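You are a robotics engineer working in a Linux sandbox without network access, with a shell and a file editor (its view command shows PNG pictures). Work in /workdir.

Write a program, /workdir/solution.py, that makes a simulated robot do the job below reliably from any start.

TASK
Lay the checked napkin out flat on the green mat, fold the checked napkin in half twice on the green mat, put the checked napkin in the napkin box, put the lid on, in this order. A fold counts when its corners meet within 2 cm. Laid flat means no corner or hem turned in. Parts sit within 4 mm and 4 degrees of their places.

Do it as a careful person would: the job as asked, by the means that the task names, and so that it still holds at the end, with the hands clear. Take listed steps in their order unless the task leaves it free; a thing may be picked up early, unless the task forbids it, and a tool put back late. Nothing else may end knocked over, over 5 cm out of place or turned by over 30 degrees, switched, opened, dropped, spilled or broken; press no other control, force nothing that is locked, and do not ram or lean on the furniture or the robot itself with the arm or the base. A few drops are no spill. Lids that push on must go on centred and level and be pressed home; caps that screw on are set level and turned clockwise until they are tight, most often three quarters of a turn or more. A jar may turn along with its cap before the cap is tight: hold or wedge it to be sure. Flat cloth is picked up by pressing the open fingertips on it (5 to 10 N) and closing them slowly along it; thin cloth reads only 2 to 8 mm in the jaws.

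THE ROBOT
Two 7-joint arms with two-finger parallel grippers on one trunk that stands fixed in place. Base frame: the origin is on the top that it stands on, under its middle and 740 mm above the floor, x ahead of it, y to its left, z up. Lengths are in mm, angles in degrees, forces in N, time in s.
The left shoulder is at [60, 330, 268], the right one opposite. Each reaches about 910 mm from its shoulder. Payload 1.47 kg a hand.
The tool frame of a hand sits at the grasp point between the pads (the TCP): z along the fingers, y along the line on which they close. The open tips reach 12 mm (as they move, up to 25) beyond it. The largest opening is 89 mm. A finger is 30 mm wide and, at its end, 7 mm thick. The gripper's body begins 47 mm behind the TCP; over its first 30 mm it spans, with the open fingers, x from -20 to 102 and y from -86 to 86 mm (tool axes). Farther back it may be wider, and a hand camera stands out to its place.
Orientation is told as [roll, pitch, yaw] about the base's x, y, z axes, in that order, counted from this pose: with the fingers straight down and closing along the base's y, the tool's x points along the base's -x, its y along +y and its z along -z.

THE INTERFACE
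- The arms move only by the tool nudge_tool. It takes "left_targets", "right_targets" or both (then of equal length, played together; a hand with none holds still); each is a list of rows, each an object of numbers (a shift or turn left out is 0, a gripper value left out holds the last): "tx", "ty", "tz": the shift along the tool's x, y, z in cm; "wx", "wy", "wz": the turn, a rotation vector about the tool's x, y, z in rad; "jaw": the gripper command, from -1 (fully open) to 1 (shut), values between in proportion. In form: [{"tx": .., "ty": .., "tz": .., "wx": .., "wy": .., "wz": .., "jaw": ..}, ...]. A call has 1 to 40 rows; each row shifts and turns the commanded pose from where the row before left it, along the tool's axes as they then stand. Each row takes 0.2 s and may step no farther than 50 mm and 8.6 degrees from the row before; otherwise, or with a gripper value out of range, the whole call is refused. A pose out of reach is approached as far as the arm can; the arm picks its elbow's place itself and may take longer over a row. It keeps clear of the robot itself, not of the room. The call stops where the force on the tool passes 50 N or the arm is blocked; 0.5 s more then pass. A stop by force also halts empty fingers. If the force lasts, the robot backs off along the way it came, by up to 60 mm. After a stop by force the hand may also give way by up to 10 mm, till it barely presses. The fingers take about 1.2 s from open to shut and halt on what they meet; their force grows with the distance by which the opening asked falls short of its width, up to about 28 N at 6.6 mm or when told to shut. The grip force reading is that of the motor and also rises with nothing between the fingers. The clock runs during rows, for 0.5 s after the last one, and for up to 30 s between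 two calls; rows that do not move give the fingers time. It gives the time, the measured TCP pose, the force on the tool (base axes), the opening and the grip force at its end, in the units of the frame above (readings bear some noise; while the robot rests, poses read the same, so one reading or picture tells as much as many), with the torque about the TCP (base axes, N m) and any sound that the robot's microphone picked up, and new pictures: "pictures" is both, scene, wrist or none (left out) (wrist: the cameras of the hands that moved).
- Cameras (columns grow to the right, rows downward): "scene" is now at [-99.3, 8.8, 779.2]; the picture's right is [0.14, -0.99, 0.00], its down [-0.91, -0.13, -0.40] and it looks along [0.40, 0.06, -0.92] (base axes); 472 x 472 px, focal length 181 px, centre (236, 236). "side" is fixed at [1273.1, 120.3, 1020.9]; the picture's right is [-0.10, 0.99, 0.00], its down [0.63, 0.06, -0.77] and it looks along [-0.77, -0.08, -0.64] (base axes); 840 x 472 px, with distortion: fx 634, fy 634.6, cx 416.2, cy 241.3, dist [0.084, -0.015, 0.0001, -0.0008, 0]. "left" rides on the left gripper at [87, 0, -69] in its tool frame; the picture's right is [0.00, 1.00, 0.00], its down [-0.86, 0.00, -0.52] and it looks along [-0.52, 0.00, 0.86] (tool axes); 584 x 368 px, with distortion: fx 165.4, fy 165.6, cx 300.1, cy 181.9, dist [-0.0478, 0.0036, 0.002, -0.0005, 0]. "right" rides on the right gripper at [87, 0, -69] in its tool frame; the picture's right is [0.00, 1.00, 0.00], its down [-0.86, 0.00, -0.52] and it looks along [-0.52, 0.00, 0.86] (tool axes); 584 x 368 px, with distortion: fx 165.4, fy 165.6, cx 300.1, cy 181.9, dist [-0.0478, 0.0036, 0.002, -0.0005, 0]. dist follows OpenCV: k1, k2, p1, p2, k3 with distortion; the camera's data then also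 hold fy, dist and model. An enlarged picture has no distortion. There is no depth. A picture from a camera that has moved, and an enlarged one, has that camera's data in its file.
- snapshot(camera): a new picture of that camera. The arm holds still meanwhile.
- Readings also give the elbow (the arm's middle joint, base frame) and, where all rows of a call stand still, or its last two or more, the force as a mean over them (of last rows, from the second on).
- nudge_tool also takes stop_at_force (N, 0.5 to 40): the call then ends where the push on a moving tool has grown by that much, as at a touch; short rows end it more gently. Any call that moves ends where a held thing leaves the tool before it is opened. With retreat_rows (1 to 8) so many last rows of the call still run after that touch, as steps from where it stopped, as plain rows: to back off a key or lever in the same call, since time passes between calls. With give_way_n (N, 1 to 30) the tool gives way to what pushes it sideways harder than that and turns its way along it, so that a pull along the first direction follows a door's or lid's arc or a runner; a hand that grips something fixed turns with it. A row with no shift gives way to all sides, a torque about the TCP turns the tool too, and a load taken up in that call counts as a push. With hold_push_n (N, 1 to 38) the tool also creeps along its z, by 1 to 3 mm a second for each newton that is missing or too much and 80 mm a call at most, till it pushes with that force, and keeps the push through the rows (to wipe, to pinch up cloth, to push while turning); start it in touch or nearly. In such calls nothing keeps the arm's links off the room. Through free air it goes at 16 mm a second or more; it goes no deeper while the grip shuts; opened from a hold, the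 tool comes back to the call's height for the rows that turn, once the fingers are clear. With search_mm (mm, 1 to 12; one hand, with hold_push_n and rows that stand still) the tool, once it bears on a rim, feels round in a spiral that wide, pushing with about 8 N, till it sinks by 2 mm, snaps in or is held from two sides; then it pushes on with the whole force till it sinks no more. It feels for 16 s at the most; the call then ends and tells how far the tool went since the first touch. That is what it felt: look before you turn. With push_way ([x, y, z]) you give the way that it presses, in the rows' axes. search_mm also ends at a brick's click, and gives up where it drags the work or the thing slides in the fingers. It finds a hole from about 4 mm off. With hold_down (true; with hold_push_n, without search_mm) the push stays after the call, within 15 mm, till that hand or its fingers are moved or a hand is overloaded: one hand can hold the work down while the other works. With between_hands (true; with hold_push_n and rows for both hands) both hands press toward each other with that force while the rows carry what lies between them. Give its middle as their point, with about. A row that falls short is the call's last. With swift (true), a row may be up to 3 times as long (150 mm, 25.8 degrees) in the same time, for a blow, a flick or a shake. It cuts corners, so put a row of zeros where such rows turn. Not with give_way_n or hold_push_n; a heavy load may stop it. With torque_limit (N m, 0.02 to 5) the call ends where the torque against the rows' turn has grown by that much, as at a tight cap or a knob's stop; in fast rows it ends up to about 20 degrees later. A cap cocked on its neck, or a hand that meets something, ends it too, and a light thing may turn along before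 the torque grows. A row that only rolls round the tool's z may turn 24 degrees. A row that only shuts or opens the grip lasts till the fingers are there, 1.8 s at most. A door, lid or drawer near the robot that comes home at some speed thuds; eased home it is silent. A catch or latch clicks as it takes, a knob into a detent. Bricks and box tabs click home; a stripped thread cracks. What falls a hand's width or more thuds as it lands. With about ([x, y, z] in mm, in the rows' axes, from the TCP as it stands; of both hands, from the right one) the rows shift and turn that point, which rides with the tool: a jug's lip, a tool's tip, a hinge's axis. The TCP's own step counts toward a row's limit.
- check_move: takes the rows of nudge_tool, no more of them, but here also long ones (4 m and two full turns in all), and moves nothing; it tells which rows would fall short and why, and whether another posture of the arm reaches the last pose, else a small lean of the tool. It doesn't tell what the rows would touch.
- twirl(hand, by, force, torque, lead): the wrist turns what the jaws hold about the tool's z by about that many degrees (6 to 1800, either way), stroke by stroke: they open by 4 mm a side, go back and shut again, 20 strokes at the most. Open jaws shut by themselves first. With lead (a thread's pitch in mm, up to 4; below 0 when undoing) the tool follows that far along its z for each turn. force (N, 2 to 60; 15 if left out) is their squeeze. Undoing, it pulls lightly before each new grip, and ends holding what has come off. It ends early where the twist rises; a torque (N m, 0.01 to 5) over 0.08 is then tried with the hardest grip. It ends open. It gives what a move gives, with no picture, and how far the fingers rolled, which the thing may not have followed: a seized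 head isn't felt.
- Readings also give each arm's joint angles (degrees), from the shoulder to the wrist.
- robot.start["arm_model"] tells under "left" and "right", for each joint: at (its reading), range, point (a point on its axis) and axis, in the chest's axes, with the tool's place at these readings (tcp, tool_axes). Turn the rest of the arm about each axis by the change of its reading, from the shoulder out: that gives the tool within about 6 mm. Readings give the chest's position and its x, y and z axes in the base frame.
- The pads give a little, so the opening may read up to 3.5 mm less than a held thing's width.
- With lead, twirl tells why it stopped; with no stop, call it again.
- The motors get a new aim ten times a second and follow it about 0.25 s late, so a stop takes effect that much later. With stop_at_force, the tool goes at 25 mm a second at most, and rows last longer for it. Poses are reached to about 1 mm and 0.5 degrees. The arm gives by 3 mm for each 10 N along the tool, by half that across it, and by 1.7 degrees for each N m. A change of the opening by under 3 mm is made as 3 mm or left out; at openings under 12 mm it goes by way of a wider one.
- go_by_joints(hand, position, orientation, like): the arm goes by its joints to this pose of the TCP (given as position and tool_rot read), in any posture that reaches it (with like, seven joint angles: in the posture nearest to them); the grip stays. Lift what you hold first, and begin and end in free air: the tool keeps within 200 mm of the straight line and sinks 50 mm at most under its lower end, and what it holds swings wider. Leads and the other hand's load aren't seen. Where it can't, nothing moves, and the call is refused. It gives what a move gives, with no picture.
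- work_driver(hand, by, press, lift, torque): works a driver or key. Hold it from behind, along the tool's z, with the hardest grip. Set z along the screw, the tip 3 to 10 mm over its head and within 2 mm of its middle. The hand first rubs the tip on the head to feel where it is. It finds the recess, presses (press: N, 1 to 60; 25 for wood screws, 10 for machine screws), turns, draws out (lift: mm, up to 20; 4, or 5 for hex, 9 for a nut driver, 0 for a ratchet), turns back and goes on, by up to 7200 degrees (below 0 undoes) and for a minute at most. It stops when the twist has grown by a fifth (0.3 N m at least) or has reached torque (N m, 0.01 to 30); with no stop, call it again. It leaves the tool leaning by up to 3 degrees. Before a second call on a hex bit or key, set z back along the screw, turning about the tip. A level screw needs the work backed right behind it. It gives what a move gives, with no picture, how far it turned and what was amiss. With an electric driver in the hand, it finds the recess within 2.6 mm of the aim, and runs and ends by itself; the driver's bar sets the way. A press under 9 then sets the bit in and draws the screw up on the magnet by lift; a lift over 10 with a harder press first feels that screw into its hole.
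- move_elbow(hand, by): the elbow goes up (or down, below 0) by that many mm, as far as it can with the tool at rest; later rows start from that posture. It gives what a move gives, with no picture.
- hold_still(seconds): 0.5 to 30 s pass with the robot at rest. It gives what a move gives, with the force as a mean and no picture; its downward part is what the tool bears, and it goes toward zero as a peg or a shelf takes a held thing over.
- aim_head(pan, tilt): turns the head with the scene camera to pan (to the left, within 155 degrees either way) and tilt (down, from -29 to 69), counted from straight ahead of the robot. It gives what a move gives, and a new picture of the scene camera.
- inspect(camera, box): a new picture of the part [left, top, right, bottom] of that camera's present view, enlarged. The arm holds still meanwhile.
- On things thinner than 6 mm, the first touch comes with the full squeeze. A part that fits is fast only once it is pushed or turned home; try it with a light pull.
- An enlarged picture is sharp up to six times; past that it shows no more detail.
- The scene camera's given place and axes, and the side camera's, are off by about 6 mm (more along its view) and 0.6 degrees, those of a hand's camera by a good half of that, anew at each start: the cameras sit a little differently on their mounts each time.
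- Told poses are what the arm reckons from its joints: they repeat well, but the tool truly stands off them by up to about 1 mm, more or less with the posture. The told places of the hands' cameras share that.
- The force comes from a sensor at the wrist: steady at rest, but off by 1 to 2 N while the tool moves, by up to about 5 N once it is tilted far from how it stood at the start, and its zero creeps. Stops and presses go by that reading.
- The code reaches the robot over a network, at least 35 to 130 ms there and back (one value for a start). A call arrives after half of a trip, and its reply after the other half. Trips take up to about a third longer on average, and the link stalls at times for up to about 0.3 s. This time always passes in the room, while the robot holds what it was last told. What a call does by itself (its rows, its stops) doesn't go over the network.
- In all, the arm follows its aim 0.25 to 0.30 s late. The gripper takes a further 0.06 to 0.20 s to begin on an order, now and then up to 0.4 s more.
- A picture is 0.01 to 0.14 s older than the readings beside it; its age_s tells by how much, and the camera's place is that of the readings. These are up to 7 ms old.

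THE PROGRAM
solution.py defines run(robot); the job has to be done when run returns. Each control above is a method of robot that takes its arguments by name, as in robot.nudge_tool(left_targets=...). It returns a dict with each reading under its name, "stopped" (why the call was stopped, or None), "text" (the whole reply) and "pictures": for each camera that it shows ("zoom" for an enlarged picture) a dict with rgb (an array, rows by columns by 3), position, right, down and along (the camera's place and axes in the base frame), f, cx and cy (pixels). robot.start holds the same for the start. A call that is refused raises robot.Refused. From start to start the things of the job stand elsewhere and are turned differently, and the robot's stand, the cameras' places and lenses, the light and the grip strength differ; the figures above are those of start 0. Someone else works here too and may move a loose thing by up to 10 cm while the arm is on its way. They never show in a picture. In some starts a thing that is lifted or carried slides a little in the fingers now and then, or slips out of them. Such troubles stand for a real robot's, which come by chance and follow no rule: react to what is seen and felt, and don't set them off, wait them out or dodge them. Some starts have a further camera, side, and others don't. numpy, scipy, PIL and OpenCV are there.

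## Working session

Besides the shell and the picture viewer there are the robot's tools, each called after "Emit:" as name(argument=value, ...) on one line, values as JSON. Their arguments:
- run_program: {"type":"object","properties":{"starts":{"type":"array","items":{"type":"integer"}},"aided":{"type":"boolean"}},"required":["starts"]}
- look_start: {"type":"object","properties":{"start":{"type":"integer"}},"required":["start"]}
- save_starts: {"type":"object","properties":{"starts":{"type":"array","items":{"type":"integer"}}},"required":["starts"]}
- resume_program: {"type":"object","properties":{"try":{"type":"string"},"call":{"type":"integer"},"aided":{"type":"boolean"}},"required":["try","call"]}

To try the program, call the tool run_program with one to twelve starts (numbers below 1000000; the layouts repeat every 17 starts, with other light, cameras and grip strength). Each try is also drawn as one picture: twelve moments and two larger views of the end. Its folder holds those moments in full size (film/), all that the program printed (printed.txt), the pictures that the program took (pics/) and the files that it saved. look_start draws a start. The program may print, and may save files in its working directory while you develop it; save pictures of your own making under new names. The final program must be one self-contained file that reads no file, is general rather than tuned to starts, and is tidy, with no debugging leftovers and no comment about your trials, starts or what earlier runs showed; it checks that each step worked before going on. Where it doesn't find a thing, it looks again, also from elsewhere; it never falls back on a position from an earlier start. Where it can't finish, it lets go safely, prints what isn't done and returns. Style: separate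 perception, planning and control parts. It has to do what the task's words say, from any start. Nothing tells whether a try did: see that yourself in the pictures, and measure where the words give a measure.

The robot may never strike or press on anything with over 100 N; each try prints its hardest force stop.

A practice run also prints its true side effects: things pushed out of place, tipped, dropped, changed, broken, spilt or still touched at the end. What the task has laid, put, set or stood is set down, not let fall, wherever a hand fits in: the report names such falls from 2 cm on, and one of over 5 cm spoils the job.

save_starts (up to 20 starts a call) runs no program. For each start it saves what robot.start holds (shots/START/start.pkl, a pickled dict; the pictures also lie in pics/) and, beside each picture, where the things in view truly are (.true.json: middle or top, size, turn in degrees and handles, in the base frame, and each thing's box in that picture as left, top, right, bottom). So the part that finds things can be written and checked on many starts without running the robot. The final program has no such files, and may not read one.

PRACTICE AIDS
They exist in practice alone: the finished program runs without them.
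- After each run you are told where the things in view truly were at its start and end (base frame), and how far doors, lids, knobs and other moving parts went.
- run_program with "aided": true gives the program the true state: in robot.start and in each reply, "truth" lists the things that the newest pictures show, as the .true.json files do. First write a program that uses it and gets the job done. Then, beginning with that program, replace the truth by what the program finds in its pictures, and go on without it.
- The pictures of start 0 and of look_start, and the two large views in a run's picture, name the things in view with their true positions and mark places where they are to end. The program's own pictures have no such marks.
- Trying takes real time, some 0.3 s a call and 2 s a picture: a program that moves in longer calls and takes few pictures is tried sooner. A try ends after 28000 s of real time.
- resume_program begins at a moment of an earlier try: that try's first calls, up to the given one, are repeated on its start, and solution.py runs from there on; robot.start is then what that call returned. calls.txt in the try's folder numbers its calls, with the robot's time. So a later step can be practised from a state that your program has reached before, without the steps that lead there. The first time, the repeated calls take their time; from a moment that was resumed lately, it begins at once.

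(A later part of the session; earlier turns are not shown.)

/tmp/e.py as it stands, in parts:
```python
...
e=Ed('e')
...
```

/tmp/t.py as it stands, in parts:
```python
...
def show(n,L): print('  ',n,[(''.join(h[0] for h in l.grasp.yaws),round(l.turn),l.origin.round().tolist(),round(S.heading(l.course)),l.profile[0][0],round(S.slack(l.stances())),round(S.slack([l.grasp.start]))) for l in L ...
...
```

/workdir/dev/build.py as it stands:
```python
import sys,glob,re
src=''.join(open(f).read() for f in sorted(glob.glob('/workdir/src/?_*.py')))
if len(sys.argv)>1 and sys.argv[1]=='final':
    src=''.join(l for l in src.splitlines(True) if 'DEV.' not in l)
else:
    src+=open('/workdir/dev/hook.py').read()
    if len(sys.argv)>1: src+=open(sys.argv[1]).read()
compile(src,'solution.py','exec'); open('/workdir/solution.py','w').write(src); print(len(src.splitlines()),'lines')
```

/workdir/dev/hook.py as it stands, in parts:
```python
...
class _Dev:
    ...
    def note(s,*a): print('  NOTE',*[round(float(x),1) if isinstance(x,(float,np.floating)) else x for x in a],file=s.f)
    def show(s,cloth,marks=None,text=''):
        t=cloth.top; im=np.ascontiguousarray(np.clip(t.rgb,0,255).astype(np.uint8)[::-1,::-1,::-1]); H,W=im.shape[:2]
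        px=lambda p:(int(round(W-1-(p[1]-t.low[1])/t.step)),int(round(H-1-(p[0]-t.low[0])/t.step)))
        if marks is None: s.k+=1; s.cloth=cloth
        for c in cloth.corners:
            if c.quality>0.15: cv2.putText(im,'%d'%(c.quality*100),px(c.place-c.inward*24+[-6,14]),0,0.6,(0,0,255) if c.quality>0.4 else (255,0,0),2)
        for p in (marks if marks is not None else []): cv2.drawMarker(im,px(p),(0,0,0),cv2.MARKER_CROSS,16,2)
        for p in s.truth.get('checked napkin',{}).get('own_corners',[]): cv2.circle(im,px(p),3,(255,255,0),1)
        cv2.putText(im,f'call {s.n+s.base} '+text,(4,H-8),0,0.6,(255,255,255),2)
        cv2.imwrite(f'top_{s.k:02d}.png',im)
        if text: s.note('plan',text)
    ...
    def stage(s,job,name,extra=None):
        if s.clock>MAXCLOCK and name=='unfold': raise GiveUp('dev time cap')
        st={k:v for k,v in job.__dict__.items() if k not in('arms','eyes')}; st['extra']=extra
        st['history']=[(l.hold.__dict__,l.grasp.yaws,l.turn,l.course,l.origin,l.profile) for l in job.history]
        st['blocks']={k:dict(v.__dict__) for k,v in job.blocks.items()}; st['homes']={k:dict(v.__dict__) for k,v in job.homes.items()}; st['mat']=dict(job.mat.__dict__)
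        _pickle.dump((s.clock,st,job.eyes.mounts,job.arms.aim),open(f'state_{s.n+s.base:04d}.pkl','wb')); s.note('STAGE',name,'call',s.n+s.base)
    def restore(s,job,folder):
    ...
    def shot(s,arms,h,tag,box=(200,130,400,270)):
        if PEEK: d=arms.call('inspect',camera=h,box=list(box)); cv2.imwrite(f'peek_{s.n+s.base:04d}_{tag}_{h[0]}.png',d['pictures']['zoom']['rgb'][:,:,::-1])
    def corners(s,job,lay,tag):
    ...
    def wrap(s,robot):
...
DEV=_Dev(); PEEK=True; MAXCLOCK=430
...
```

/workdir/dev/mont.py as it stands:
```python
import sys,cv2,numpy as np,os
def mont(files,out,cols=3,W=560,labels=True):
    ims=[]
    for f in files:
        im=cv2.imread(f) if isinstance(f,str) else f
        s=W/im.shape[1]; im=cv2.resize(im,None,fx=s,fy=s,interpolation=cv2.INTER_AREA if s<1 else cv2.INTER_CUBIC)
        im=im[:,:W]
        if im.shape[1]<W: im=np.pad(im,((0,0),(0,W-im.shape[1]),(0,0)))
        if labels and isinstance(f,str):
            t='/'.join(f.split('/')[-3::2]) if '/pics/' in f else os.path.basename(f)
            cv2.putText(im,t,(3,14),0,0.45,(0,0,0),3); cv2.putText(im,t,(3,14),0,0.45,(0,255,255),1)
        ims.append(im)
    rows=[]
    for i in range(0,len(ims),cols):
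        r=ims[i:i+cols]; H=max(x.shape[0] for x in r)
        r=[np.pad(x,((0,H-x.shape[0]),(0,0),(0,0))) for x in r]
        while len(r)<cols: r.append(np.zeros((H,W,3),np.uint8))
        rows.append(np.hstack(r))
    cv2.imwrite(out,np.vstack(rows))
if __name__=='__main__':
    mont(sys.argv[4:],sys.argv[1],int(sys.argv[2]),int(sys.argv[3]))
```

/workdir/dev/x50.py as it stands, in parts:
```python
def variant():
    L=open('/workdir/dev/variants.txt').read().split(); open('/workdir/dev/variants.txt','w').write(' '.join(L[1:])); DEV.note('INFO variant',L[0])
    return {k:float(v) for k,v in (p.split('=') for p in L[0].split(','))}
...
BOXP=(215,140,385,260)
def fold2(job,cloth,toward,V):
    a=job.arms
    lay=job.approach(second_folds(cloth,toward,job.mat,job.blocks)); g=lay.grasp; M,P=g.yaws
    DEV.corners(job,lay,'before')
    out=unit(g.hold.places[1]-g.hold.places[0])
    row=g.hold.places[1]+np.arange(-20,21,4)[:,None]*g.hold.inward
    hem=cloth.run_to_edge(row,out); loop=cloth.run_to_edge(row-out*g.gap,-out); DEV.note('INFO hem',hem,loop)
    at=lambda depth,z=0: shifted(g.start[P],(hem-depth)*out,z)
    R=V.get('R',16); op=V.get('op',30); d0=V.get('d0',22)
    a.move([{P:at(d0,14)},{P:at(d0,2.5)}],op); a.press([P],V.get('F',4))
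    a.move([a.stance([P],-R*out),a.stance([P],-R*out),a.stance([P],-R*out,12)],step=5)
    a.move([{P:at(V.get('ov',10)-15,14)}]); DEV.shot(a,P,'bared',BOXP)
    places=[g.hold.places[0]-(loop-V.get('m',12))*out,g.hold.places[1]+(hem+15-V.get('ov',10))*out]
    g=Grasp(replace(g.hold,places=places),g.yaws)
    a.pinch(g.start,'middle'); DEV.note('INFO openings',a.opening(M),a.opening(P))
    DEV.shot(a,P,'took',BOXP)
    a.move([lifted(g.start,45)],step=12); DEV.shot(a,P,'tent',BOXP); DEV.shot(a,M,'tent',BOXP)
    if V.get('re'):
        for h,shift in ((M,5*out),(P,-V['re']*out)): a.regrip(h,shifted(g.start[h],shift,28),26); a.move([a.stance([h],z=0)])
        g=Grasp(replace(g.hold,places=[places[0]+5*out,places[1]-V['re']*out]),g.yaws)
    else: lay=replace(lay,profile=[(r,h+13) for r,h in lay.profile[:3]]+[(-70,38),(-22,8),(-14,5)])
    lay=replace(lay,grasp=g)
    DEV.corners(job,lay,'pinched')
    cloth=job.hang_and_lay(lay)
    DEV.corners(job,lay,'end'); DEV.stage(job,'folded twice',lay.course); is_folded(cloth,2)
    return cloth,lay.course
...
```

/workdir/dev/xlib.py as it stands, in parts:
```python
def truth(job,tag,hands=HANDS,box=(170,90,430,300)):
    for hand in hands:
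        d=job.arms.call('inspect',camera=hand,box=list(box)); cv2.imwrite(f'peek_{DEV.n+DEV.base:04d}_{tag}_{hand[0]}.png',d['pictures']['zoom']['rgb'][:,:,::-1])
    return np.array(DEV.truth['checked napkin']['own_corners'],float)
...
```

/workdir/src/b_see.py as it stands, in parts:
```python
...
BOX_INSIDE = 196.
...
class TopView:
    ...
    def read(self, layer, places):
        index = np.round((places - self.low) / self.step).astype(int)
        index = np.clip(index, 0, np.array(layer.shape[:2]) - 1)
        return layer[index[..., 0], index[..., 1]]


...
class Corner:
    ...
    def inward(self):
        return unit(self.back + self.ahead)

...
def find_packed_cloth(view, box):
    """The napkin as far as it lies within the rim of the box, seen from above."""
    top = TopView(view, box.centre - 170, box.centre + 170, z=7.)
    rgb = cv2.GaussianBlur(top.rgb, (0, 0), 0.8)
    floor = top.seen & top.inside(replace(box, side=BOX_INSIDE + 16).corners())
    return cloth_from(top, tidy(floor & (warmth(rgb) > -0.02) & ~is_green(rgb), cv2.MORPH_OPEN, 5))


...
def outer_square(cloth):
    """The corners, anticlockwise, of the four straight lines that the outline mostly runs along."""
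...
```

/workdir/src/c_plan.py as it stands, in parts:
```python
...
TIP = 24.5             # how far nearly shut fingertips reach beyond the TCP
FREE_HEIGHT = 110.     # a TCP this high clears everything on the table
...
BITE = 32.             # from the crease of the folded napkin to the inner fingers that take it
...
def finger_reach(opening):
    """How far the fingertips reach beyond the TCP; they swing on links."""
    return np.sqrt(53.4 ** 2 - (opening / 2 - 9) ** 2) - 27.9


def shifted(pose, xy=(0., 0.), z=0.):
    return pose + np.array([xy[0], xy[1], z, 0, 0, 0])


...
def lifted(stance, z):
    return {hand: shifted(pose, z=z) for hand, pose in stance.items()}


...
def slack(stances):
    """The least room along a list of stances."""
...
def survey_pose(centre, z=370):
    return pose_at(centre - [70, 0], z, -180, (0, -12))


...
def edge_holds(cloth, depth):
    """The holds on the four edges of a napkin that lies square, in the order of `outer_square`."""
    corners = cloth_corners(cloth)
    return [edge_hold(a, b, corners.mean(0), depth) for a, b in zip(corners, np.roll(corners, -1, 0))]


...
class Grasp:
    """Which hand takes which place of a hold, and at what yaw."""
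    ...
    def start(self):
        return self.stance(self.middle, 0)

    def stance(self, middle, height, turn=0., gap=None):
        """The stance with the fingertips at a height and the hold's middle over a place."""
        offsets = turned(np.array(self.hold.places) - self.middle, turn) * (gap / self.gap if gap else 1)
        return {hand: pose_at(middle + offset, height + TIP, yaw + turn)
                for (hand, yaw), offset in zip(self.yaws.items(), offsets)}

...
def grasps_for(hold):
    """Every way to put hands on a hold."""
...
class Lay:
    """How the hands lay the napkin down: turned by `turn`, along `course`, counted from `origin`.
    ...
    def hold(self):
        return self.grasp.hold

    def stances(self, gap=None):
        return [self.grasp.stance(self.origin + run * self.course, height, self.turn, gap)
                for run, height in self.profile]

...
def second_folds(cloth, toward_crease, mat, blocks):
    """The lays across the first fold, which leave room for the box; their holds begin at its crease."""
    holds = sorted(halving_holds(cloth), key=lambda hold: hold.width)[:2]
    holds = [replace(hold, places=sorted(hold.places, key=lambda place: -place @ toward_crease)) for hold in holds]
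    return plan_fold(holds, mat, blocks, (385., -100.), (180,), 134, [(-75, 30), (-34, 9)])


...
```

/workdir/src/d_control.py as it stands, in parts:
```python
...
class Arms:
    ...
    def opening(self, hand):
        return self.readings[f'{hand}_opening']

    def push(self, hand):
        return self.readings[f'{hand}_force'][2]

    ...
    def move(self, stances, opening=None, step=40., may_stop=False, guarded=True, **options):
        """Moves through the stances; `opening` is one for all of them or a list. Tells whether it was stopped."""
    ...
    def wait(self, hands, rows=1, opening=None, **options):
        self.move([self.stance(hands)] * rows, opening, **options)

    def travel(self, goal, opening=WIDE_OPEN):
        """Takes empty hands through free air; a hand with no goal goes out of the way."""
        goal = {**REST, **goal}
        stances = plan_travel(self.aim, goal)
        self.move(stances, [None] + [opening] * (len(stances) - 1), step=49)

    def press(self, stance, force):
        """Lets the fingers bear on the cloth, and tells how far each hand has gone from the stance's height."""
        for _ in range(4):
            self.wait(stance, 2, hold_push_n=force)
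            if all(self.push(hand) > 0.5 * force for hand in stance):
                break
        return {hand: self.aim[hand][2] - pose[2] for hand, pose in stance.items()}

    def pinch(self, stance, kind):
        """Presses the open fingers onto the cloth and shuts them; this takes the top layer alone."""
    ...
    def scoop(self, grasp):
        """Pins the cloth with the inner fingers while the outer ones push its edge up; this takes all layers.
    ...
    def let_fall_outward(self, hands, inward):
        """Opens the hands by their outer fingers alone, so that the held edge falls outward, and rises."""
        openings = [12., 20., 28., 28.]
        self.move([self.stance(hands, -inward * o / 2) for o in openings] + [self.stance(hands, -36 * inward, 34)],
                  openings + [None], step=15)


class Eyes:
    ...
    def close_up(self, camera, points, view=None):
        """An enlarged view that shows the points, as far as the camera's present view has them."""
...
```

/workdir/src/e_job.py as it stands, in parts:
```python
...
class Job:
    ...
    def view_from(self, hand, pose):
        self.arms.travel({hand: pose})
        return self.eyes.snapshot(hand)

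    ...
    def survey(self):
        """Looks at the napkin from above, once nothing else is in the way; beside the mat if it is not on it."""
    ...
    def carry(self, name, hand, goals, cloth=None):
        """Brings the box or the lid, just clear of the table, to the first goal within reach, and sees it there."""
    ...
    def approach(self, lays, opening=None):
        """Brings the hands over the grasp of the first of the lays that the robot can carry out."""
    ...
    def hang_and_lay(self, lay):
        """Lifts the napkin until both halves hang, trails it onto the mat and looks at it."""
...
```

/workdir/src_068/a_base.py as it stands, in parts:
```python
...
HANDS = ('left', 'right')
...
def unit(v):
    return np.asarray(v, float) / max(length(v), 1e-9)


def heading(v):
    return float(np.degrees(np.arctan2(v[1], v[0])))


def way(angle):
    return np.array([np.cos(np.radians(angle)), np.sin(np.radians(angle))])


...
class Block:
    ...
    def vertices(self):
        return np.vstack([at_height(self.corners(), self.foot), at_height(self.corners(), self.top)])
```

View /workdir/v/m.png

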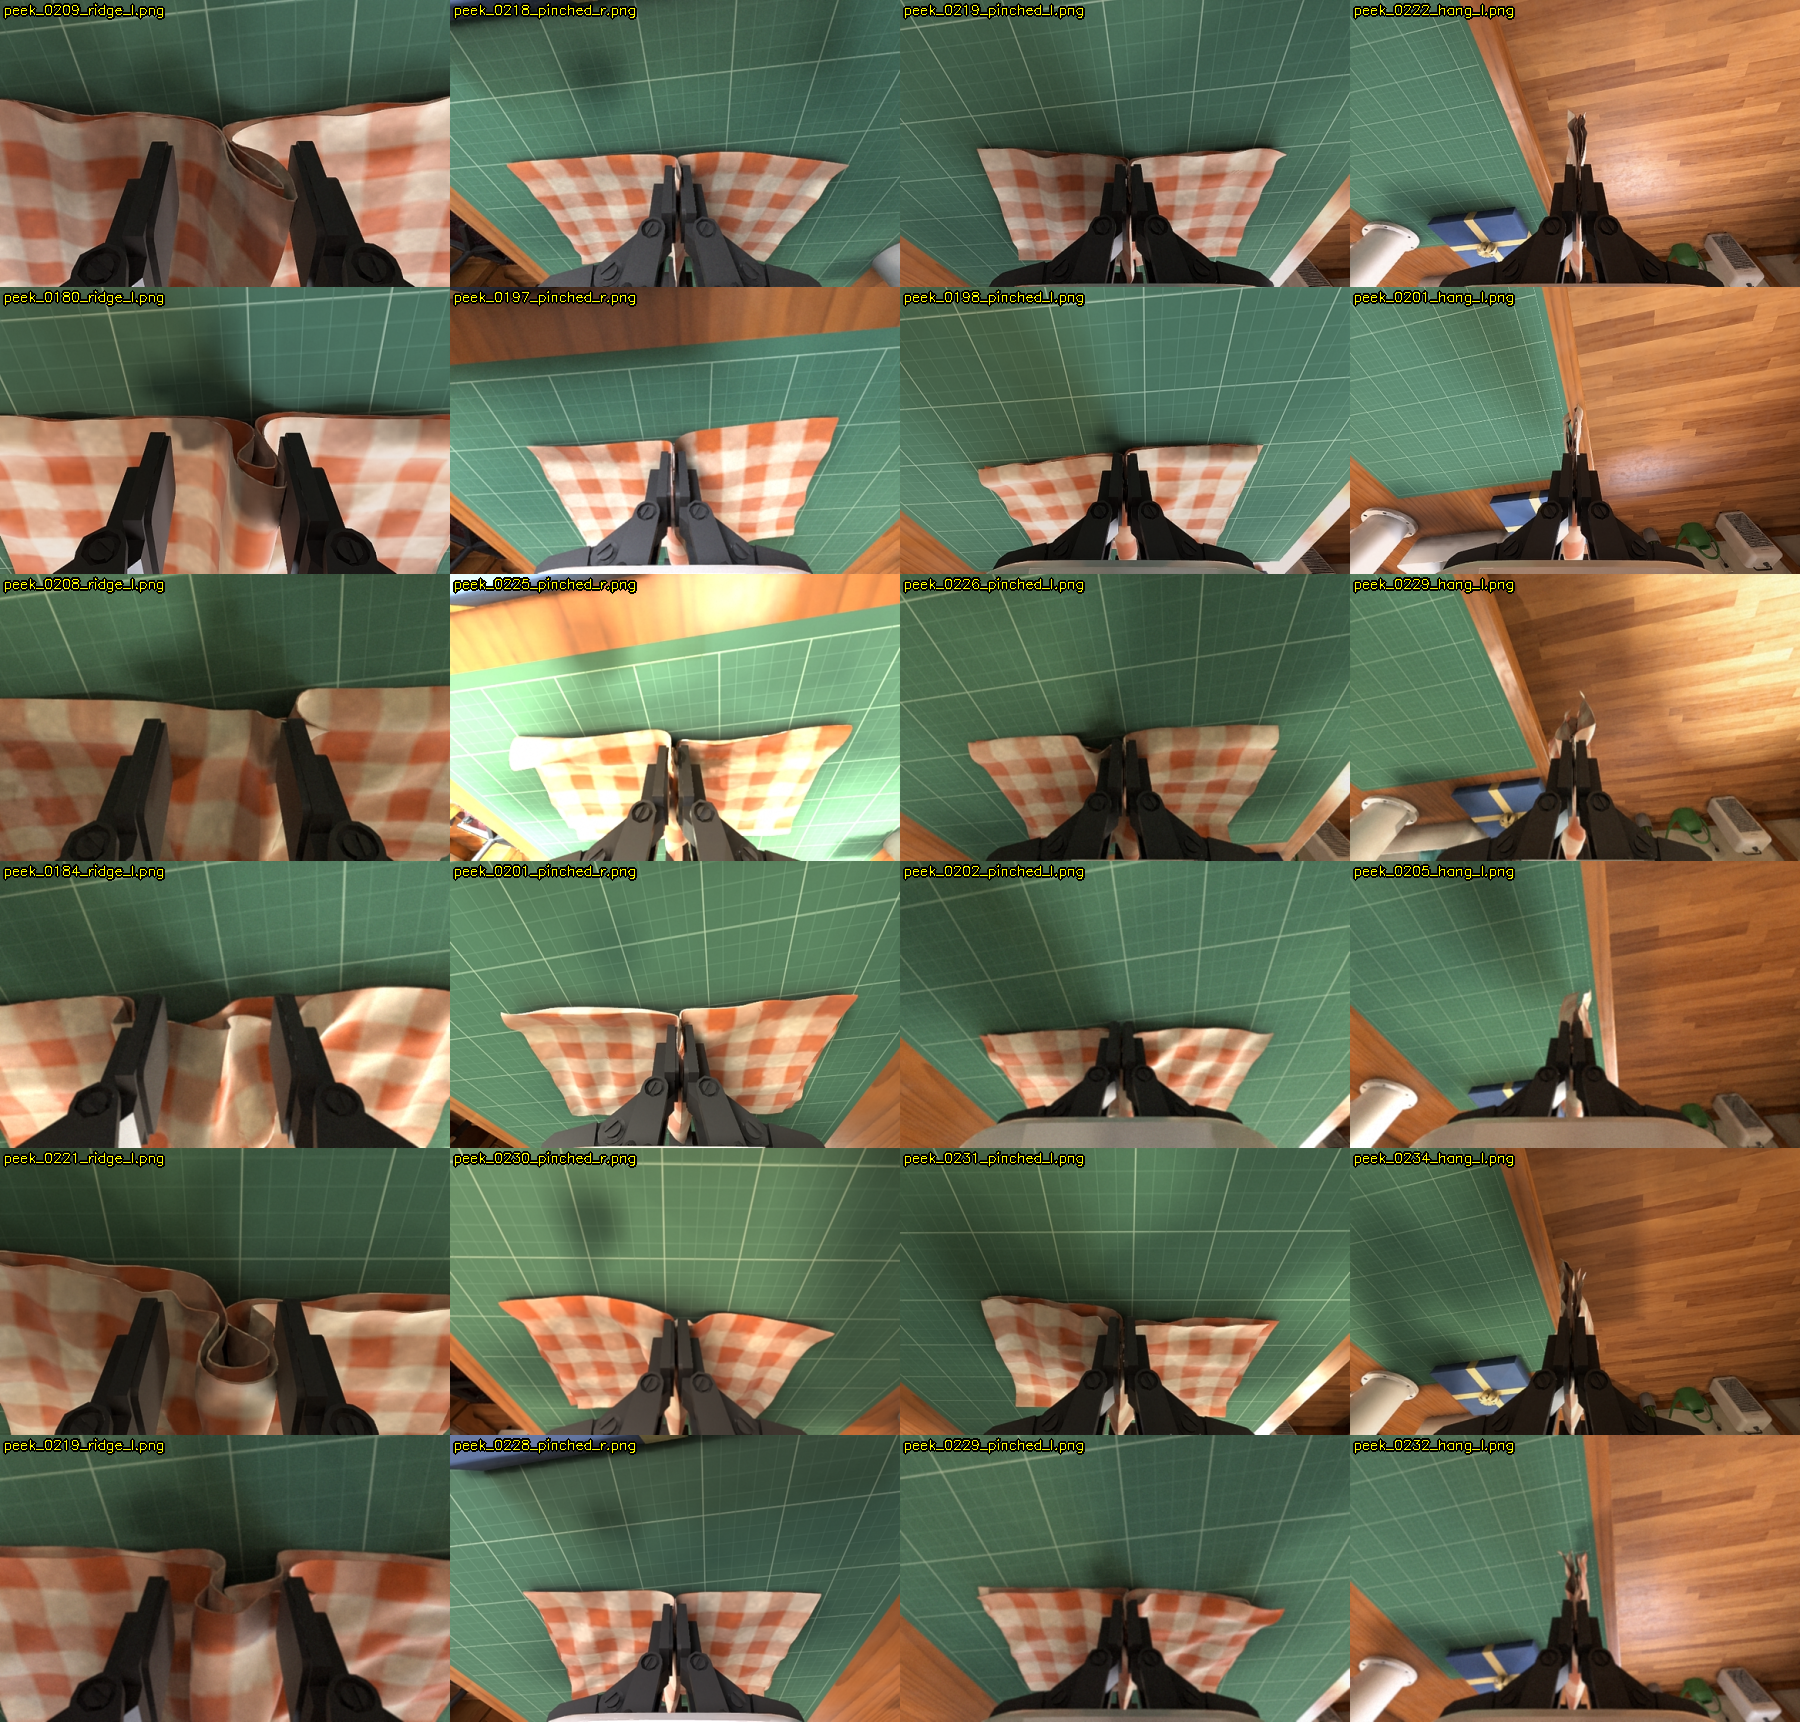

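```bash
cd /workdir && sed -i "s/a.press(\[P\],V.get('F',4))/a.press({P:at(d0)},V.get('F',4))/" dev/x50.py && python3 dev/build.py dev/x50.py && echo "R=16,ov=10" > dev/variants.txt; cat > dev/last.sh <<'EOF'
#!/bin/bash
# last.sh COLS WIDTH [pattern]
cd /workdir; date; d=$(ls -d runs/* | tail -1); echo $d
grep -E "INFO|REL|RESULT|EXCEP|SETBACK" $d/log.txt | cut -c1-170
rm -f v/m.png; python3 dev/mont.py v/m.png $1 $2 $(ls $d/peek_* | grep -E "${3:-.}") $(ls $d/top_*.png | tail -1)
EOF
chmod +x dev/last.sh
```

```text
2058 lines
```

Emit:
resume_program(try="039_start8", call=159, aided=true)

```text
start 8: the program ran to its end; ended at 312 s after 22 calls; force stops 0; side effects: gift napkin is still touched; picture: runs/073_start8/film.png
truly, at the start (base frame, mm): checked napkin middle [383.0, -50.0, 22.0], its own corners [[463.0, -90.0, 1.0], [407.0, 15.0, 1.0], [423.0, -12.0, 23.0], [300.0, -149.0, 12.0]], 18% lying open; green mat top [315.0, -50.0, 0.0], turned 90.0 degrees; napkin box top [309.0, 169.0, 4.0], turned -151.0 degrees; napkin box middle [309.0, 169.0, 20.0], turned -151.0 degrees; bow lid middle [294.0, -331.0, 22.0], turned 148.0 degrees
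truly, at the end (base frame, mm): checked napkin middle [357.0, 1.0, 4.0], its own corners [[215.0, 72.0, 2.0], [212.0, 73.0, 1.0], [501.0, 76.0, 4.0], [499.0, 73.0, 4.0]], 46% lying open; green mat top [315.0, -50.0, 0.0], turned 90.0 degrees; napkin box top [312.0, 380.0, 4.0], turned -180.0 degrees; napkin box middle [312.0, 380.0, 20.0], turned -180.0 degrees; bow lid middle [312.0, -384.0, 22.0], turned -179.0 degrees
py", line 2020, in run
    try: (experiment if 'experiment' in globals() else _run)(DEV.wrap(robot))
         ~~~~~~~~~~~~~~~~~~~~~~~~~~~~~~~~~~~~~~~~~~~~~~~~~~~^^^^^^^^^^^^^^^^^
  File "solution.py", line 2058, in experiment
    cloth,toward=fold2(job,cloth,job.extra,V)
                 ~~~~~^^^^^^^^^^^^^^^^^^^^^^^
  File "solution.py", line 2043, in fold2
    a.pinch(g.start,'middle'); DEV.note('INFO openings',a.opening(M),a.opening(P))
    ~~~~~~~^^^^^^^^^^^^^^^^^^
  File "solution.py", line 1404, in pinch
    raise Setback('the fingers are empty')
<run_path>.Setback: the fingers are empty
```

```bash
cd /workdir && dev/last.sh 4 420 "bared|took|tent|hang|landed"
```

```text
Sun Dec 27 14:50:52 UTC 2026
runs/073_start8
  NOTE INFO variant R=16,ov=10
  NOTE REL before [[-156, 74, 1], [-155, 76, 1], [159, 78, 4], [160, 79, 3]]
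  NOTE INFO hem 22.0 14.0
  NOTE EXCEPTION Traceback (most recent call last):
    a.pinch(g.start,'middle'); DEV.note('INFO openings',a.opening(M),a.opening(P))
```

View /workdir/v/m.png

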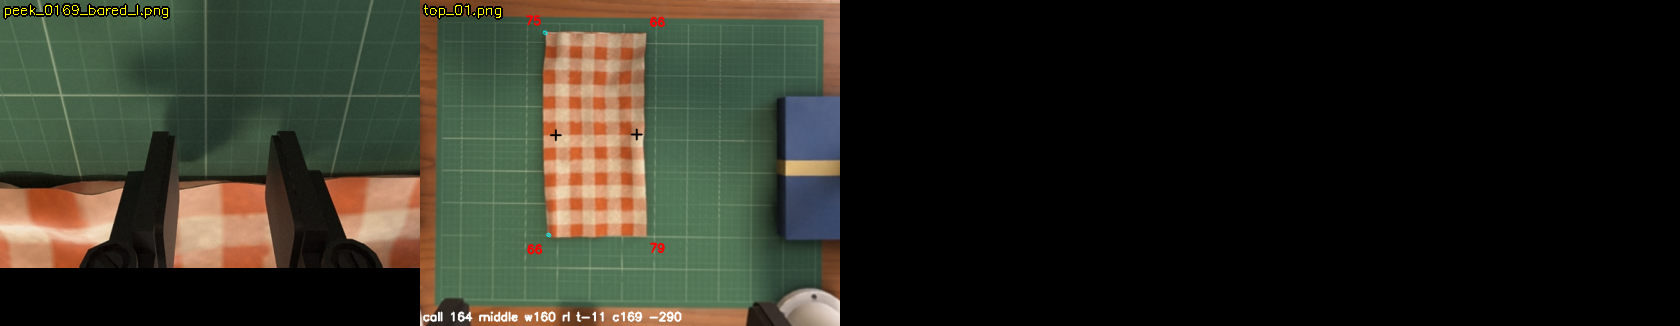

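```bash
cd /workdir && python3 - <<'EOF'
s=open('dev/x50.py').read()
a=s.index("    R=V.get('R',16)"); b=s.index("    DEV.shot(a,P,'took'")
s=s[:a]+'''    R=V.get('R',16); ov=V.get('ov',10)
    places=[g.hold.places[0]-(loop-V.get('m',12))*out,g.hold.places[1]+(hem+15-ov)*out]
    g=Grasp(replace(g.hold,places=places),g.yaws)
    if V.get('both'):
        a.pinch(g.start,'middle'); a.move([a.stance(HANDS,-R*out,-4)],step=6); a.wait([P],3,30); a.move([{P:shifted(g.start[P],z=14)}],step=8)
    else:
        a.move([{P:shifted(g.start[P],z=14)}]); a.pinch({M:g.start[M]},'middle'); DEV.shot(a,P,'first',BOXP)
        a.move([a.stance([M],-R*out,V.get('up',-4))],step=6)
    DEV.shot(a,P,'bared',BOXP); DEV.shot(a,M,'bared',BOXP)
    a.pinch({P:g.start[P]},'middle'); DEV.note('INFO openings',a.opening(M),a.opening(P))
'''+s[b:]
open('dev/x50.py','w').write(s)
EOF
python3 dev/build.py dev/x50.py && echo "R=22,ov=9,m=22 R=18,ov=10,m=17,both=1" > dev/variants.txt
```

```text
2061 lines
```

Emit:
resume_program(try="039_start8", call=159, aided=true)

```text
start 8: the program ran to its end; ended at 307 s after 25 calls; force stops 0; side effects: gift napkin is still touched; picture: runs/074_start8/film.png
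truly, at the start (base frame, mm): checked napkin middle [383.0, -50.0, 22.0], its own corners [[463.0, -90.0, 1.0], [407.0, 15.0, 1.0], [423.0, -12.0, 23.0], [300.0, -149.0, 12.0]], 18% lying open; green mat top [315.0, -50.0, 0.0], turned 90.0 degrees; napkin box top [309.0, 169.0, 4.0], turned -151.0 degrees; napkin box middle [309.0, 169.0, 20.0], turned -151.0 degrees; bow lid middle [294.0, -331.0, 22.0], turned 148.0 degrees
truly, at the end (base frame, mm): checked napkin middle [358.0, -16.0, 4.0], its own corners [[213.0, 58.0, 1.0], [214.0, 61.0, 1.0], [509.0, 54.0, 4.0], [502.0, 52.0, 4.0]], 46% lying open; green mat top [315.0, -50.0, 0.0], turned 90.0 degrees; napkin box top [312.0, 380.0, 4.0], turned -180.0 degrees; napkin box middle [312.0, 380.0, 20.0], turned -180.0 degrees; bow lid middle [312.0, -384.0, 22.0], turned -179.0 degrees
'INFO openings',a.opening(M),a.opening(P))
    ~~~~~~~^^^^^^^^^^^^^^^^^^^^^^^^^
  File "solution.py", line 1399, in pinch
    self.wait(stance, opening=0, hold_push_n=5 + wider / 5)
    ~~~~~~~~~^^^^^^^^^^^^^^^^^^^^^^^^^^^^^^^^^^^^^^^^^^^^^^
  File "solution.py", line 1371, in wait
    self.move([self.stance(hands)] * rows, opening, **options)
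    ~~~~~~~~~^^^^^^^^^^^^^^^^^^^^^^^^^^^^^^^^^^^^^^^^^^^^^^^^^
  File "solution.py", line 1354, in move
    raise Setback(stopped)
<run_path>.Setback: stopped in row 1 (left hand): the held thing left the tool; the commanded pose is now the measured one
```

```bash
cd /workdir && dev/last.sh 4 420 "first|bared|took|tent|hang"
```

```text
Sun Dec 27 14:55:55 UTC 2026
runs/074_start8
  NOTE INFO variant R=22,ov=9,m=22
  NOTE REL before [[-156, 73, 1], [-155, 75, 1], [159, 79, 4], [160, 80, 3]]
  NOTE INFO hem 22.0 14.0
  NOTE EXCEPTION Traceback (most recent call last):
    a.pinch({P:g.start[P]},'middle'); DEV.note('INFO openings',a.opening(M),a.opening(P))
```

View /workdir/v/m.png

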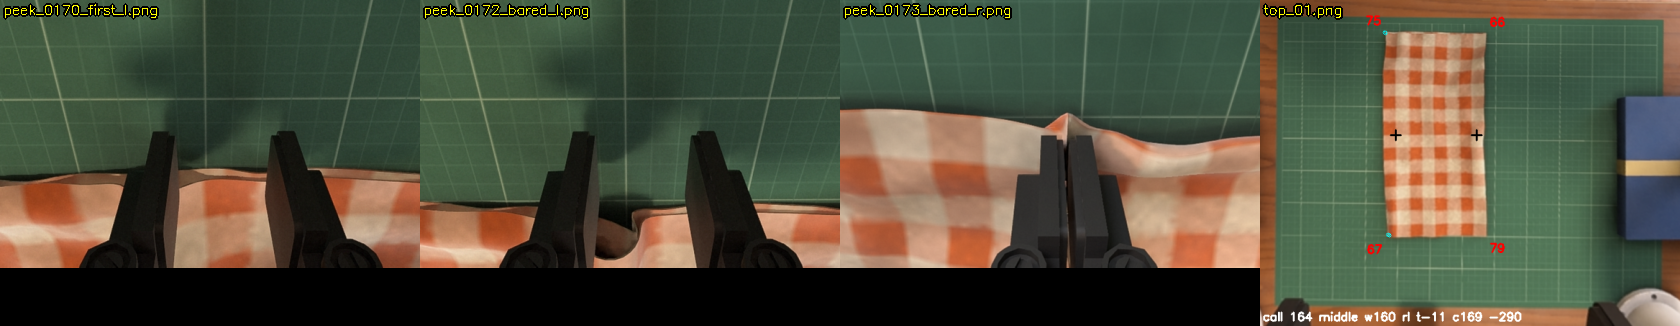

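```bash
cd /workdir && awk "/kind=='spread'/{f=1} /cloth=job.hang_and_lay/{f=0} f" runs/056_start8/solution.py | cut -c1-190 | head -42; for r in 041 042 053 054 055; do grep -E "INFO|REL (tent|pinched|end)" runs/${r}_start8/log.txt | cut -c1-130; done
```

```text
    if kind=='spread':
        deep,tow1,o1,o2,tow2,tips=map(float,V[1:7]); opening=40; tent=35 if deep else 45
        lay=job.approach(second_folds(cloth,toward,job.mat,job.blocks),30); g=lay.grasp; M,P=g.yaws
        d=unit(lay.hold.places[0]-lay.hold.places[1])
        def shot(h,tag,tow):
            z=a.call('inspect',camera=h,box=[200,130,400,270]); cv2.imwrite(f'peek_{DEV.n+DEV.base:04d}_{tag}_l.png',z['pictures']['zoom']['rgb'][:,:,::-1])
            C=corners_now()[DEV.order]; o=g.middle+tow*d; c=lay.hold.inward
            DEV.note('REL',tag,np.round(np.c_[(C[:,:2]-o)@c,(C[:,:2]-o)@left_of(c),C[:,2]]).astype(int).tolist())
        DEV.corners(job,lay,'before')
        a.pinch({M:g.start[M]},'middle')
        if deep:
            a.move([{M:shifted(g.start[M],z=45)}],step=15); a.wait([M],3,34)
            a.move([{M:shifted(g.start[M],z=20)}],step=10); a.wait([M],opening=0,may_stop=True)
        a.wait([P],1,o1)
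        a.move([{M:shifted(g.start[M],z=tent),P:shifted(g.start[P],z=tips)}],step=20)
        a.move([a.stance(HANDS,tow1*d)],step=8); shot(P,'ridge',tow1)
        a.move([{P:shifted(g.start[P],tow1*d,finger_reach(o1)-TIP+2.5)}],step=10); a.press([P],3)
        a.wait([P],3,o2,hold_push_n=3)
        a.move([{P:shifted(g.start[P],tow1*d,tips)}],step=10); a.wait([P],2,opening)
        if tow2: a.move([a.stance(HANDS,tow2*d)],step=8)
        tow=tow1+tow2; shot(P,'ridge',tow)
        g=Grasp(replace(g.hold,places=[p+tow*d for p in g.hold.places]),g.yaws); lay=replace(lay,grasp=g)
        for wider in (None,18,26):
            if wider: a.wait([P],3,wider)
            a.wait([P],opening=0,may_stop=True); DEV.note('INFO straddle',a.opening(P))
            if a.opening(P)<6: break
        a.move([lifted(g.start,50)],step=12)
        DEV.note('INFO openings',[a.opening(h) for h in g.yaws])
        DEV.corners(job,lay,'pinched')
    if kind=='strip':
        lean,s,inset,where=map(float,V[1:5])
        lay=job.approach(second_folds(cloth,toward,job.mat,job.blocks))
        DEV.corners(job,lay,'before')
        M=list(lay.grasp.yaws)[0]; d=unit(lay.hold.places[0]-lay.hold.places[1])
        spot=shifted(lay.grasp.start[M],(17-where)*d)
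        a.travel({M:raised(spot)},30); a.pinch({M:spot},'middle')
        a.move([{M:shifted(spot,z=7)},{M:shifted(spot,s*d,7)},{M:shifted(spot,s*d,2.5)}],step=6)
        a.press([M],3); a.move([a.stance([M])]*3+[a.stance([M],z=30)],[12,21,30,None],step=15)
        cloth=job.survey(); C=corners_now(); DEV.note('INFO slid',np.round((C-C0)[DEV.order,:2]@d).tolist())
        lay=job.approach(second_folds(cloth,toward,job.mat,job.blocks))
        d=unit(lay.hold.places[0]-lay.hold.places[1])
        edge=cloth.run_to_edge(lay.hold.places[1]+np.arange(-20,21,4)[:,None]*left_of(d),-d)
  NOTE INFO variant 039_start8,pressed,35,40,10
  NOTE REL tent [[-145, 62, 2], [-146, 66, 1], [149, 60, 4], [156, 63, 4]]
  NOTE INFO openings [2.1, 8.8]
  NOTE REL pinched [[-131, 71, 2], [-135, 74, 1], [118, 79, 4], [142, 70, 4]]
  NOTE REL end [[129, 55, 18], [148, -21, 1], [149, 73, 20], [218, -32, 5]]
  NOTE INFO variant 039_start8,pressed,35,40,24
  NOTE REL tent [[-148, 61, 2], [-149, 65, 1], [151, 57, 4], [156, 59, 4]]
  NOTE INFO openings [2.1, 9.7]
  NOTE REL pinched [[-130, 73, 2], [-134, 74, 1], [118, 79, 2], [146, 65, 4]]
  NOTE REL end [[135, 50, 18], [94, -50, 1], [148, 70, 5], [213, -89, 5]]
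  NOTE INFO variant 039_start8,spread,1,32,66,84,0,18
  NOTE INFO straddle 2.7
  NOTE INFO openings [2.3, 2.7]
  NOTE REL pinched [[-101, 85, 2], [-100, 90, 1], [127, 57, 4], [133, 59, 3]]
  NOTE REL end [[105, 74, 12], [129, 64, 1], [154, 60, 4], [159, 61, 3]]
  NOTE INFO variant 039_start8,spread,0,24,60,84,14,18
  NOTE INFO straddle 2.7
  NOTE INFO openings [1.7, 2.7]
  NOTE REL pinched [[-112, 86, 2], [-115, 89, 1], [112, 81, 4], [123, 81, 4]]
  NOTE REL end [[132, 85, 8], [142, 78, 2], [141, 80, 5], [154, 77, 8]]
  NOTE INFO variant 039_start8,strip,6,12,12,50
  NOTE INFO slid [5.0, 3.0, 7.0, 6.0]
  NOTE INFO edge 21.5
  NOTE INFO openings [1.7, 2.1]
  NOTE REL pinched [[-154, -66, 4], [-142, -65, 4], [144, -75, 1], [139, -70, 2]]
  NOTE REL end [[144, 40, 1], [133, -76, 1], [205, 104, 1], [150, -72, 1]]
```

```bash
cd /workdir && python3 - <<'EOF'
s=open('dev/x50.py').read()
a=s.index("    out=unit(g.hold"); b=s.index("    lay=replace(lay,grasp=g)")
s=s[:a]+'''    op=V['op']; F=V['F']; r=finger_reach(op)-TIP
    a.move([lifted(g.start,r+20),lifted(g.start,r+2.5)],op); a.press(g.start,F)
    for k,(o1,o2) in enumerate(((op,op-20),(op-20,op-44),(op-44,0))):
        os=[float(o) for o in np.linspace(o1,o2,int(V.get('n',6)))[1:]]
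        a.move([a.stance(HANDS)]*(len(os)+2),os+[os[-1]]*2,hold_push_n=F,may_stop=True)
        DEV.shot(a,P,f'close{k}',(190,130,410,270)); DEV.shot(a,M,f'close{k}',(190,130,410,270))
        DEV.note('INFO openings',a.opening(M),a.opening(P),a.push(M),a.push(P))
    a.move([lifted(g.start,45)],step=12); DEV.shot(a,P,'tent',BOXP); DEV.shot(a,M,'tent',BOXP)
    lay=replace(lay,profile=[(r,h+(148-op/2-134)) for r,h in lay.profile[:3]]+lay.profile[3:])
'''+s[b:]
open('dev/x51.py','w').write(s)
EOF
python3 dev/build.py dev/x51.py && echo "op=80,F=8" > dev/variants.txt
```

```text
2050 lines
```

Emit:
resume_program(try="039_start8", call=159, aided=true)

```text
start 8: the program ran to its end; ended at 314 s after 30 calls; force stops 0; side effects: none; picture: runs/075_start8/film.png
truly, at the start (base frame, mm): checked napkin middle [383.0, -50.0, 22.0], its own corners [[463.0, -90.0, 1.0], [407.0, 15.0, 1.0], [423.0, -12.0, 23.0], [300.0, -149.0, 12.0]], 18% lying open; green mat top [315.0, -50.0, 0.0], turned 90.0 degrees; napkin box top [309.0, 169.0, 4.0], turned -151.0 degrees; napkin box middle [309.0, 169.0, 20.0], turned -151.0 degrees; bow lid middle [294.0, -331.0, 22.0], turned 148.0 degrees
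truly, at the end (base frame, mm): checked napkin middle [398.0, -111.0, 4.0], its own corners [[470.0, -43.0, 4.0], [495.0, -95.0, 1.0], [521.0, -105.0, 4.0], [487.0, -45.0, 3.0]], 31% lying open; green mat top [315.0, -50.0, 0.0], turned 90.0 degrees; napkin box top [312.0, 380.0, 4.0], turned -180.0 degrees; napkin box middle [312.0, 380.0, 20.0], turned -180.0 degrees; bow lid middle [312.0, -384.0, 22.0], turned -179.0 degrees
```

```bash
cd /workdir && dev/last.sh 4 420 "close|tent"
```

```text
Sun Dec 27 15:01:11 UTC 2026
runs/075_start8
  NOTE INFO variant op=80,F=8
  NOTE REL before [[-156, 73, 1], [-155, 75, 1], [159, 79, 4], [160, 80, 3]]
  NOTE INFO openings 59.6 59.2 8.0 7.5
  NOTE INFO openings 34.9 35.3 8.8 7.2
  NOTE INFO openings 2.7 10.1 6.6 8.4
  NOTE REL pinched [[-105, 71, 1], [-102, 74, 1], [119, 76, 3], [126, 75, 2]]
  NOTE REL hang [[283, 67, 18], [281, 22, -11], [298, 74, 8], [291, 15, -38]]
  NOTE REL landed [[151, 72, 4], [185, 25, 1], [167, 73, 3], [212, 19, 4]]
  NOTE REL end [[150, 72, 4], [184, 25, 1], [167, 73, 3], [212, 20, 4]]
  NOTE RESULT [17, 28, 51, 58, 69, 80] top 26.0
  NOTE INFO is_folded False
```

View /workdir/v/m.png

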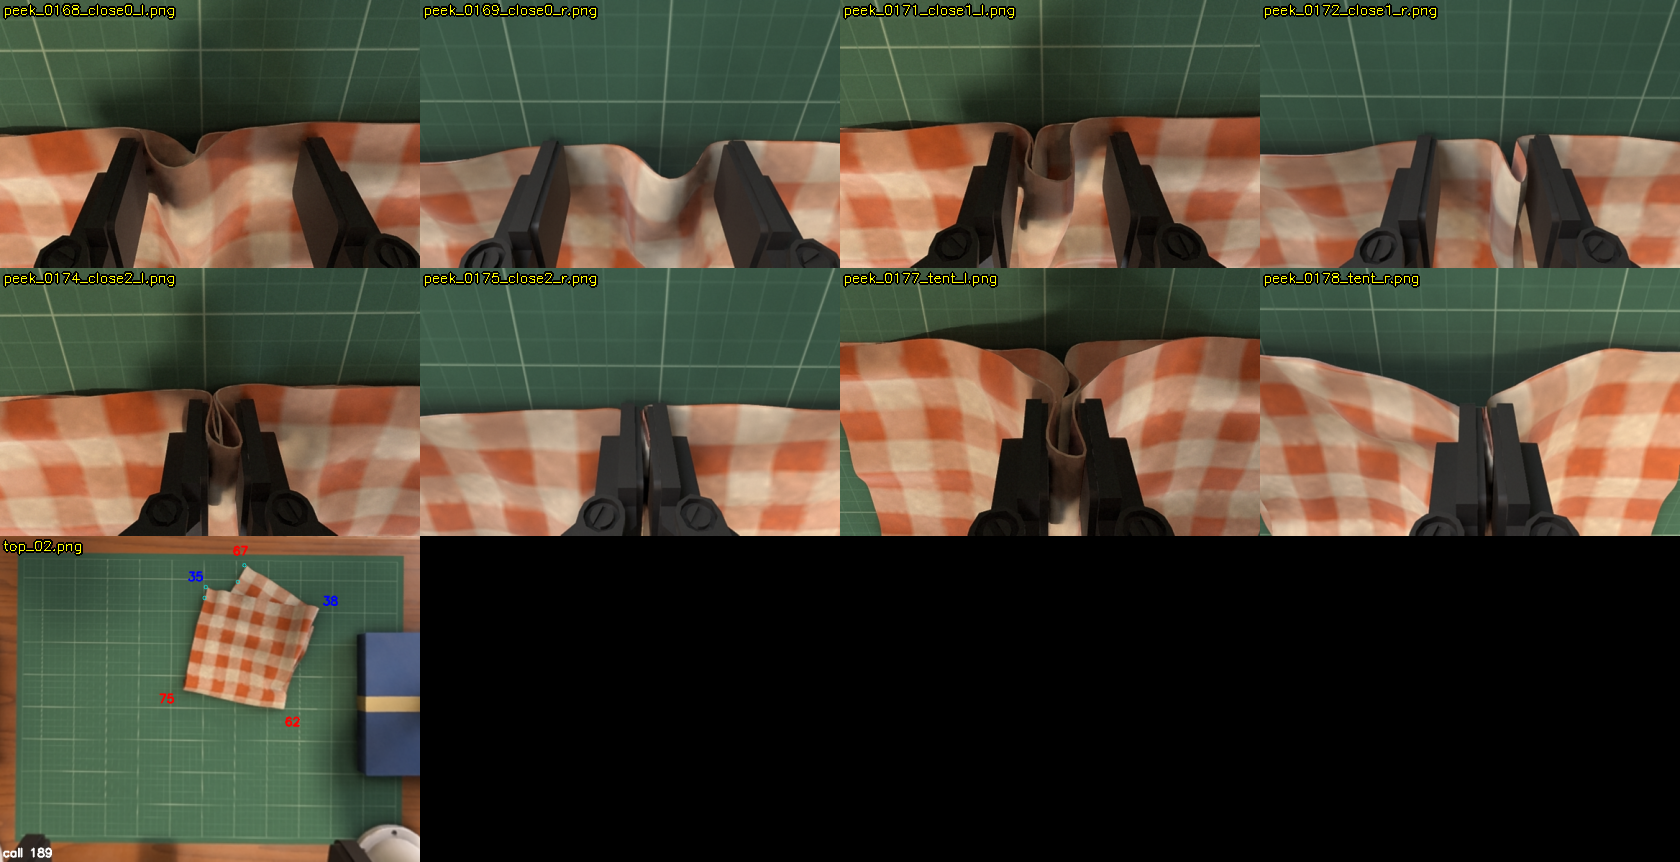

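```bash
cd /workdir && cat > dev/x52.py <<'EOF'

def variant():
    L=open('/workdir/dev/variants.txt').read().split(); open('/workdir/dev/variants.txt','w').write(' '.join(L[1:])); DEV.note('INFO variant',L[0])
    return {k:float(v) for k,v in (p.split('=') for p in L[0].split(','))}
_if=is_folded
def is_folded(c,n): DEV.note('INFO is_folded',_if(c,n)); return True
def spread(n):
    C=np.array(DEV.truth['checked napkin']['own_corners'],float); D=np.linalg.norm(C[:,None]-C,axis=-1); return np.sort(D[np.triu_indices(4,1)])[1 if n==1 else 5]
BOXP=(200,130,400,270)
def fold2(job,cloth,toward,V):
    a=job.arms
    lay=job.approach(second_folds(cloth,toward,job.mat,job.blocks)); g=lay.grasp; M,P=g.yaws
    DEV.corners(job,lay,'before')
    op=V['op']; F=V.get('F',8); r=finger_reach(op)-TIP; o0=V.get('o0',28)
    a.move([lifted(g.start,14),lifted(g.start,2.5)],o0); a.press(g.start,5); a.wait(HANDS,opening=0,hold_push_n=5,may_stop=True); a.wait(HANDS,2)
    DEV.note('INFO creased',a.opening(M),a.opening(P))
    if V.get('back'): a.wait(HANDS,3,V['back'])
    else: a.move([lifted(g.start,4)]); a.wait(HANDS,2,20)
    a.move([lifted(g.start,8),lifted(g.start,8),lifted(g.start,8),lifted(g.start,r+2.5)],[None,op,op,op]); a.press(g.start,F)
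    DEV.shot(a,P,'wide',BOXP)
    for k,(o1,o2) in enumerate(((op,op/2),(op/2,0))):
        os=[float(o) for o in np.linspace(o1,o2,int(V.get('n',7)))[1:]]
        a.move([a.stance(HANDS)]*(len(os)+2),os+[os[-1]]*2,hold_push_n=F,may_stop=True)
        DEV.shot(a,P,f'close{k}',BOXP)
        if k==0: DEV.shot(a,M,f'close{k}',BOXP)
        DEV.note('INFO openings',a.opening(M),a.opening(P),a.push(M),a.push(P))
    a.move([lifted(g.start,45)],step=12); DEV.shot(a,P,'tent',BOXP)
    lay=replace(lay,profile=[(r,h+(160-op/2-134)) for r,h in lay.profile[:3]]+[(-45-op/2,30),(-4-op/2,9)])
    DEV.corners(job,lay,'pinched')
    cloth=job.hang_and_lay(lay)
    DEV.corners(job,lay,'end'); DEV.stage(job,'folded twice',lay.course); is_folded(cloth,2)
    return cloth,lay.course
def pack1(job,cloth,toward,V):
    a=job.arms
    def middle_hold(cloth):
        hold=min(edge_holds(cloth,V.get('bite',BITE)),key=lambda e:e.inward@toward); return replace(hold,places=[np.mean(hold.places,0)])
    hold=middle_hold(cloth); box=job.blocks['box']
    goal=replace(box,centre=hold.places[0]-(hold.depth+26+101)*hold.inward,yaw=box.yaw+wrap(heading(hold.inward)-box.yaw,90))
    job.clutter=[outer_square(cloth)]
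    job.carry('box','left',[replace(goal,yaw=goal.yaw+t) for t in (0,90,-90)],cloth); job.clutter=[]
    hold=middle_hold(job.survey()); box=job.blocks['box']; H=V.get('H',75)
    course=way(heading(-hold.inward)+wrap(box.yaw-heading(-hold.inward),90))
    profile=[(-50,H-10),(-30,H),(10,H),(60,H-10),(100,50),(125,32),(145,16)]
    lays=[Lay(g,wrap(heading(-course)-heading(hold.inward)),course,box.centre-BOX_INSIDE/2*course,profile) for g in grasps_for(hold)]
    lay=max(lays,key=lambda l:slack(l.stances())); DEV.note('INFO slack',slack(lay.stances())); (h,)=lay.grasp.yaws
    a.travel(lifted(lay.grasp.start,FREE_HEIGHT-TIP),hold.depth+10)
    DEV.corners(job,lay,'before'); a.scoop(lay.grasp); DEV.shot(a,h,'scooped',(150,70,450,290))
    st=lay.stances()
    for k,part in enumerate((st[:2],st[2:4],st[4:])):
        a.move(part,step=14,may_stop=True); DEV.shot(a,h,f'drag{k}',(110,50,490,310))
    a.let_fall_outward([h],-course)
    view=job.view_from('right',survey_pose(np.maximum(box.centre,[260,-999]),300))
    cloth=find_packed_cloth(job.eyes.close_up('right',replace(box,side=box.side+50).vertices(),view),box)
    DEV.show(cloth); DEV.corners(job,lay,'end')
def experiment(robot):
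    V=variant(); job=Job(robot); DEV.restore(job,'039_start8'); job.clutter=[]
    cloth=job.survey()
    cloth,toward=fold2(job,cloth,job.extra,V)
    if V.get('pack') and spread(2)<32: pack1(job,cloth,toward,V)
EOF
python3 dev/build.py dev/x52.py && echo "op=72,back=28,pack=1" > dev/variants.txt
```

```text
2080 lines
```

Emit:
resume_program(try="039_start8", call=159, aided=true)

```text
start 8: the program ran to its end; ended at 386 s after 65 calls; force stops 0; side effects: none; picture: runs/076_start8/film.png
truly, at the start (base frame, mm): checked napkin middle [383.0, -50.0, 22.0], its own corners [[463.0, -90.0, 1.0], [407.0, 15.0, 1.0], [423.0, -12.0, 23.0], [300.0, -149.0, 12.0]], 18% lying open; green mat top [315.0, -50.0, 0.0], turned 90.0 degrees; napkin box top [309.0, 169.0, 4.0], turned -151.0 degrees; napkin box middle [309.0, 169.0, 20.0], turned -151.0 degrees; bow lid middle [294.0, -331.0, 22.0], turned 148.0 degrees
truly, at the end (base frame, mm): checked napkin middle [209.0, -63.0, 10.0], its own corners [[289.0, -6.0, 14.0], [288.0, -15.0, 26.0], [286.0, -4.0, 43.0], [285.0, -1.0, 14.0]], 25% lying open; green mat top [315.0, -50.0, 0.0], turned 90.0 degrees; napkin box top [179.0, -59.0, 4.0], turned 168.0 degrees; napkin box middle [179.0, -59.0, 20.0], turned 168.0 degrees; bow lid middle [312.0, -384.0, 22.0], turned -179.0 degrees
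```

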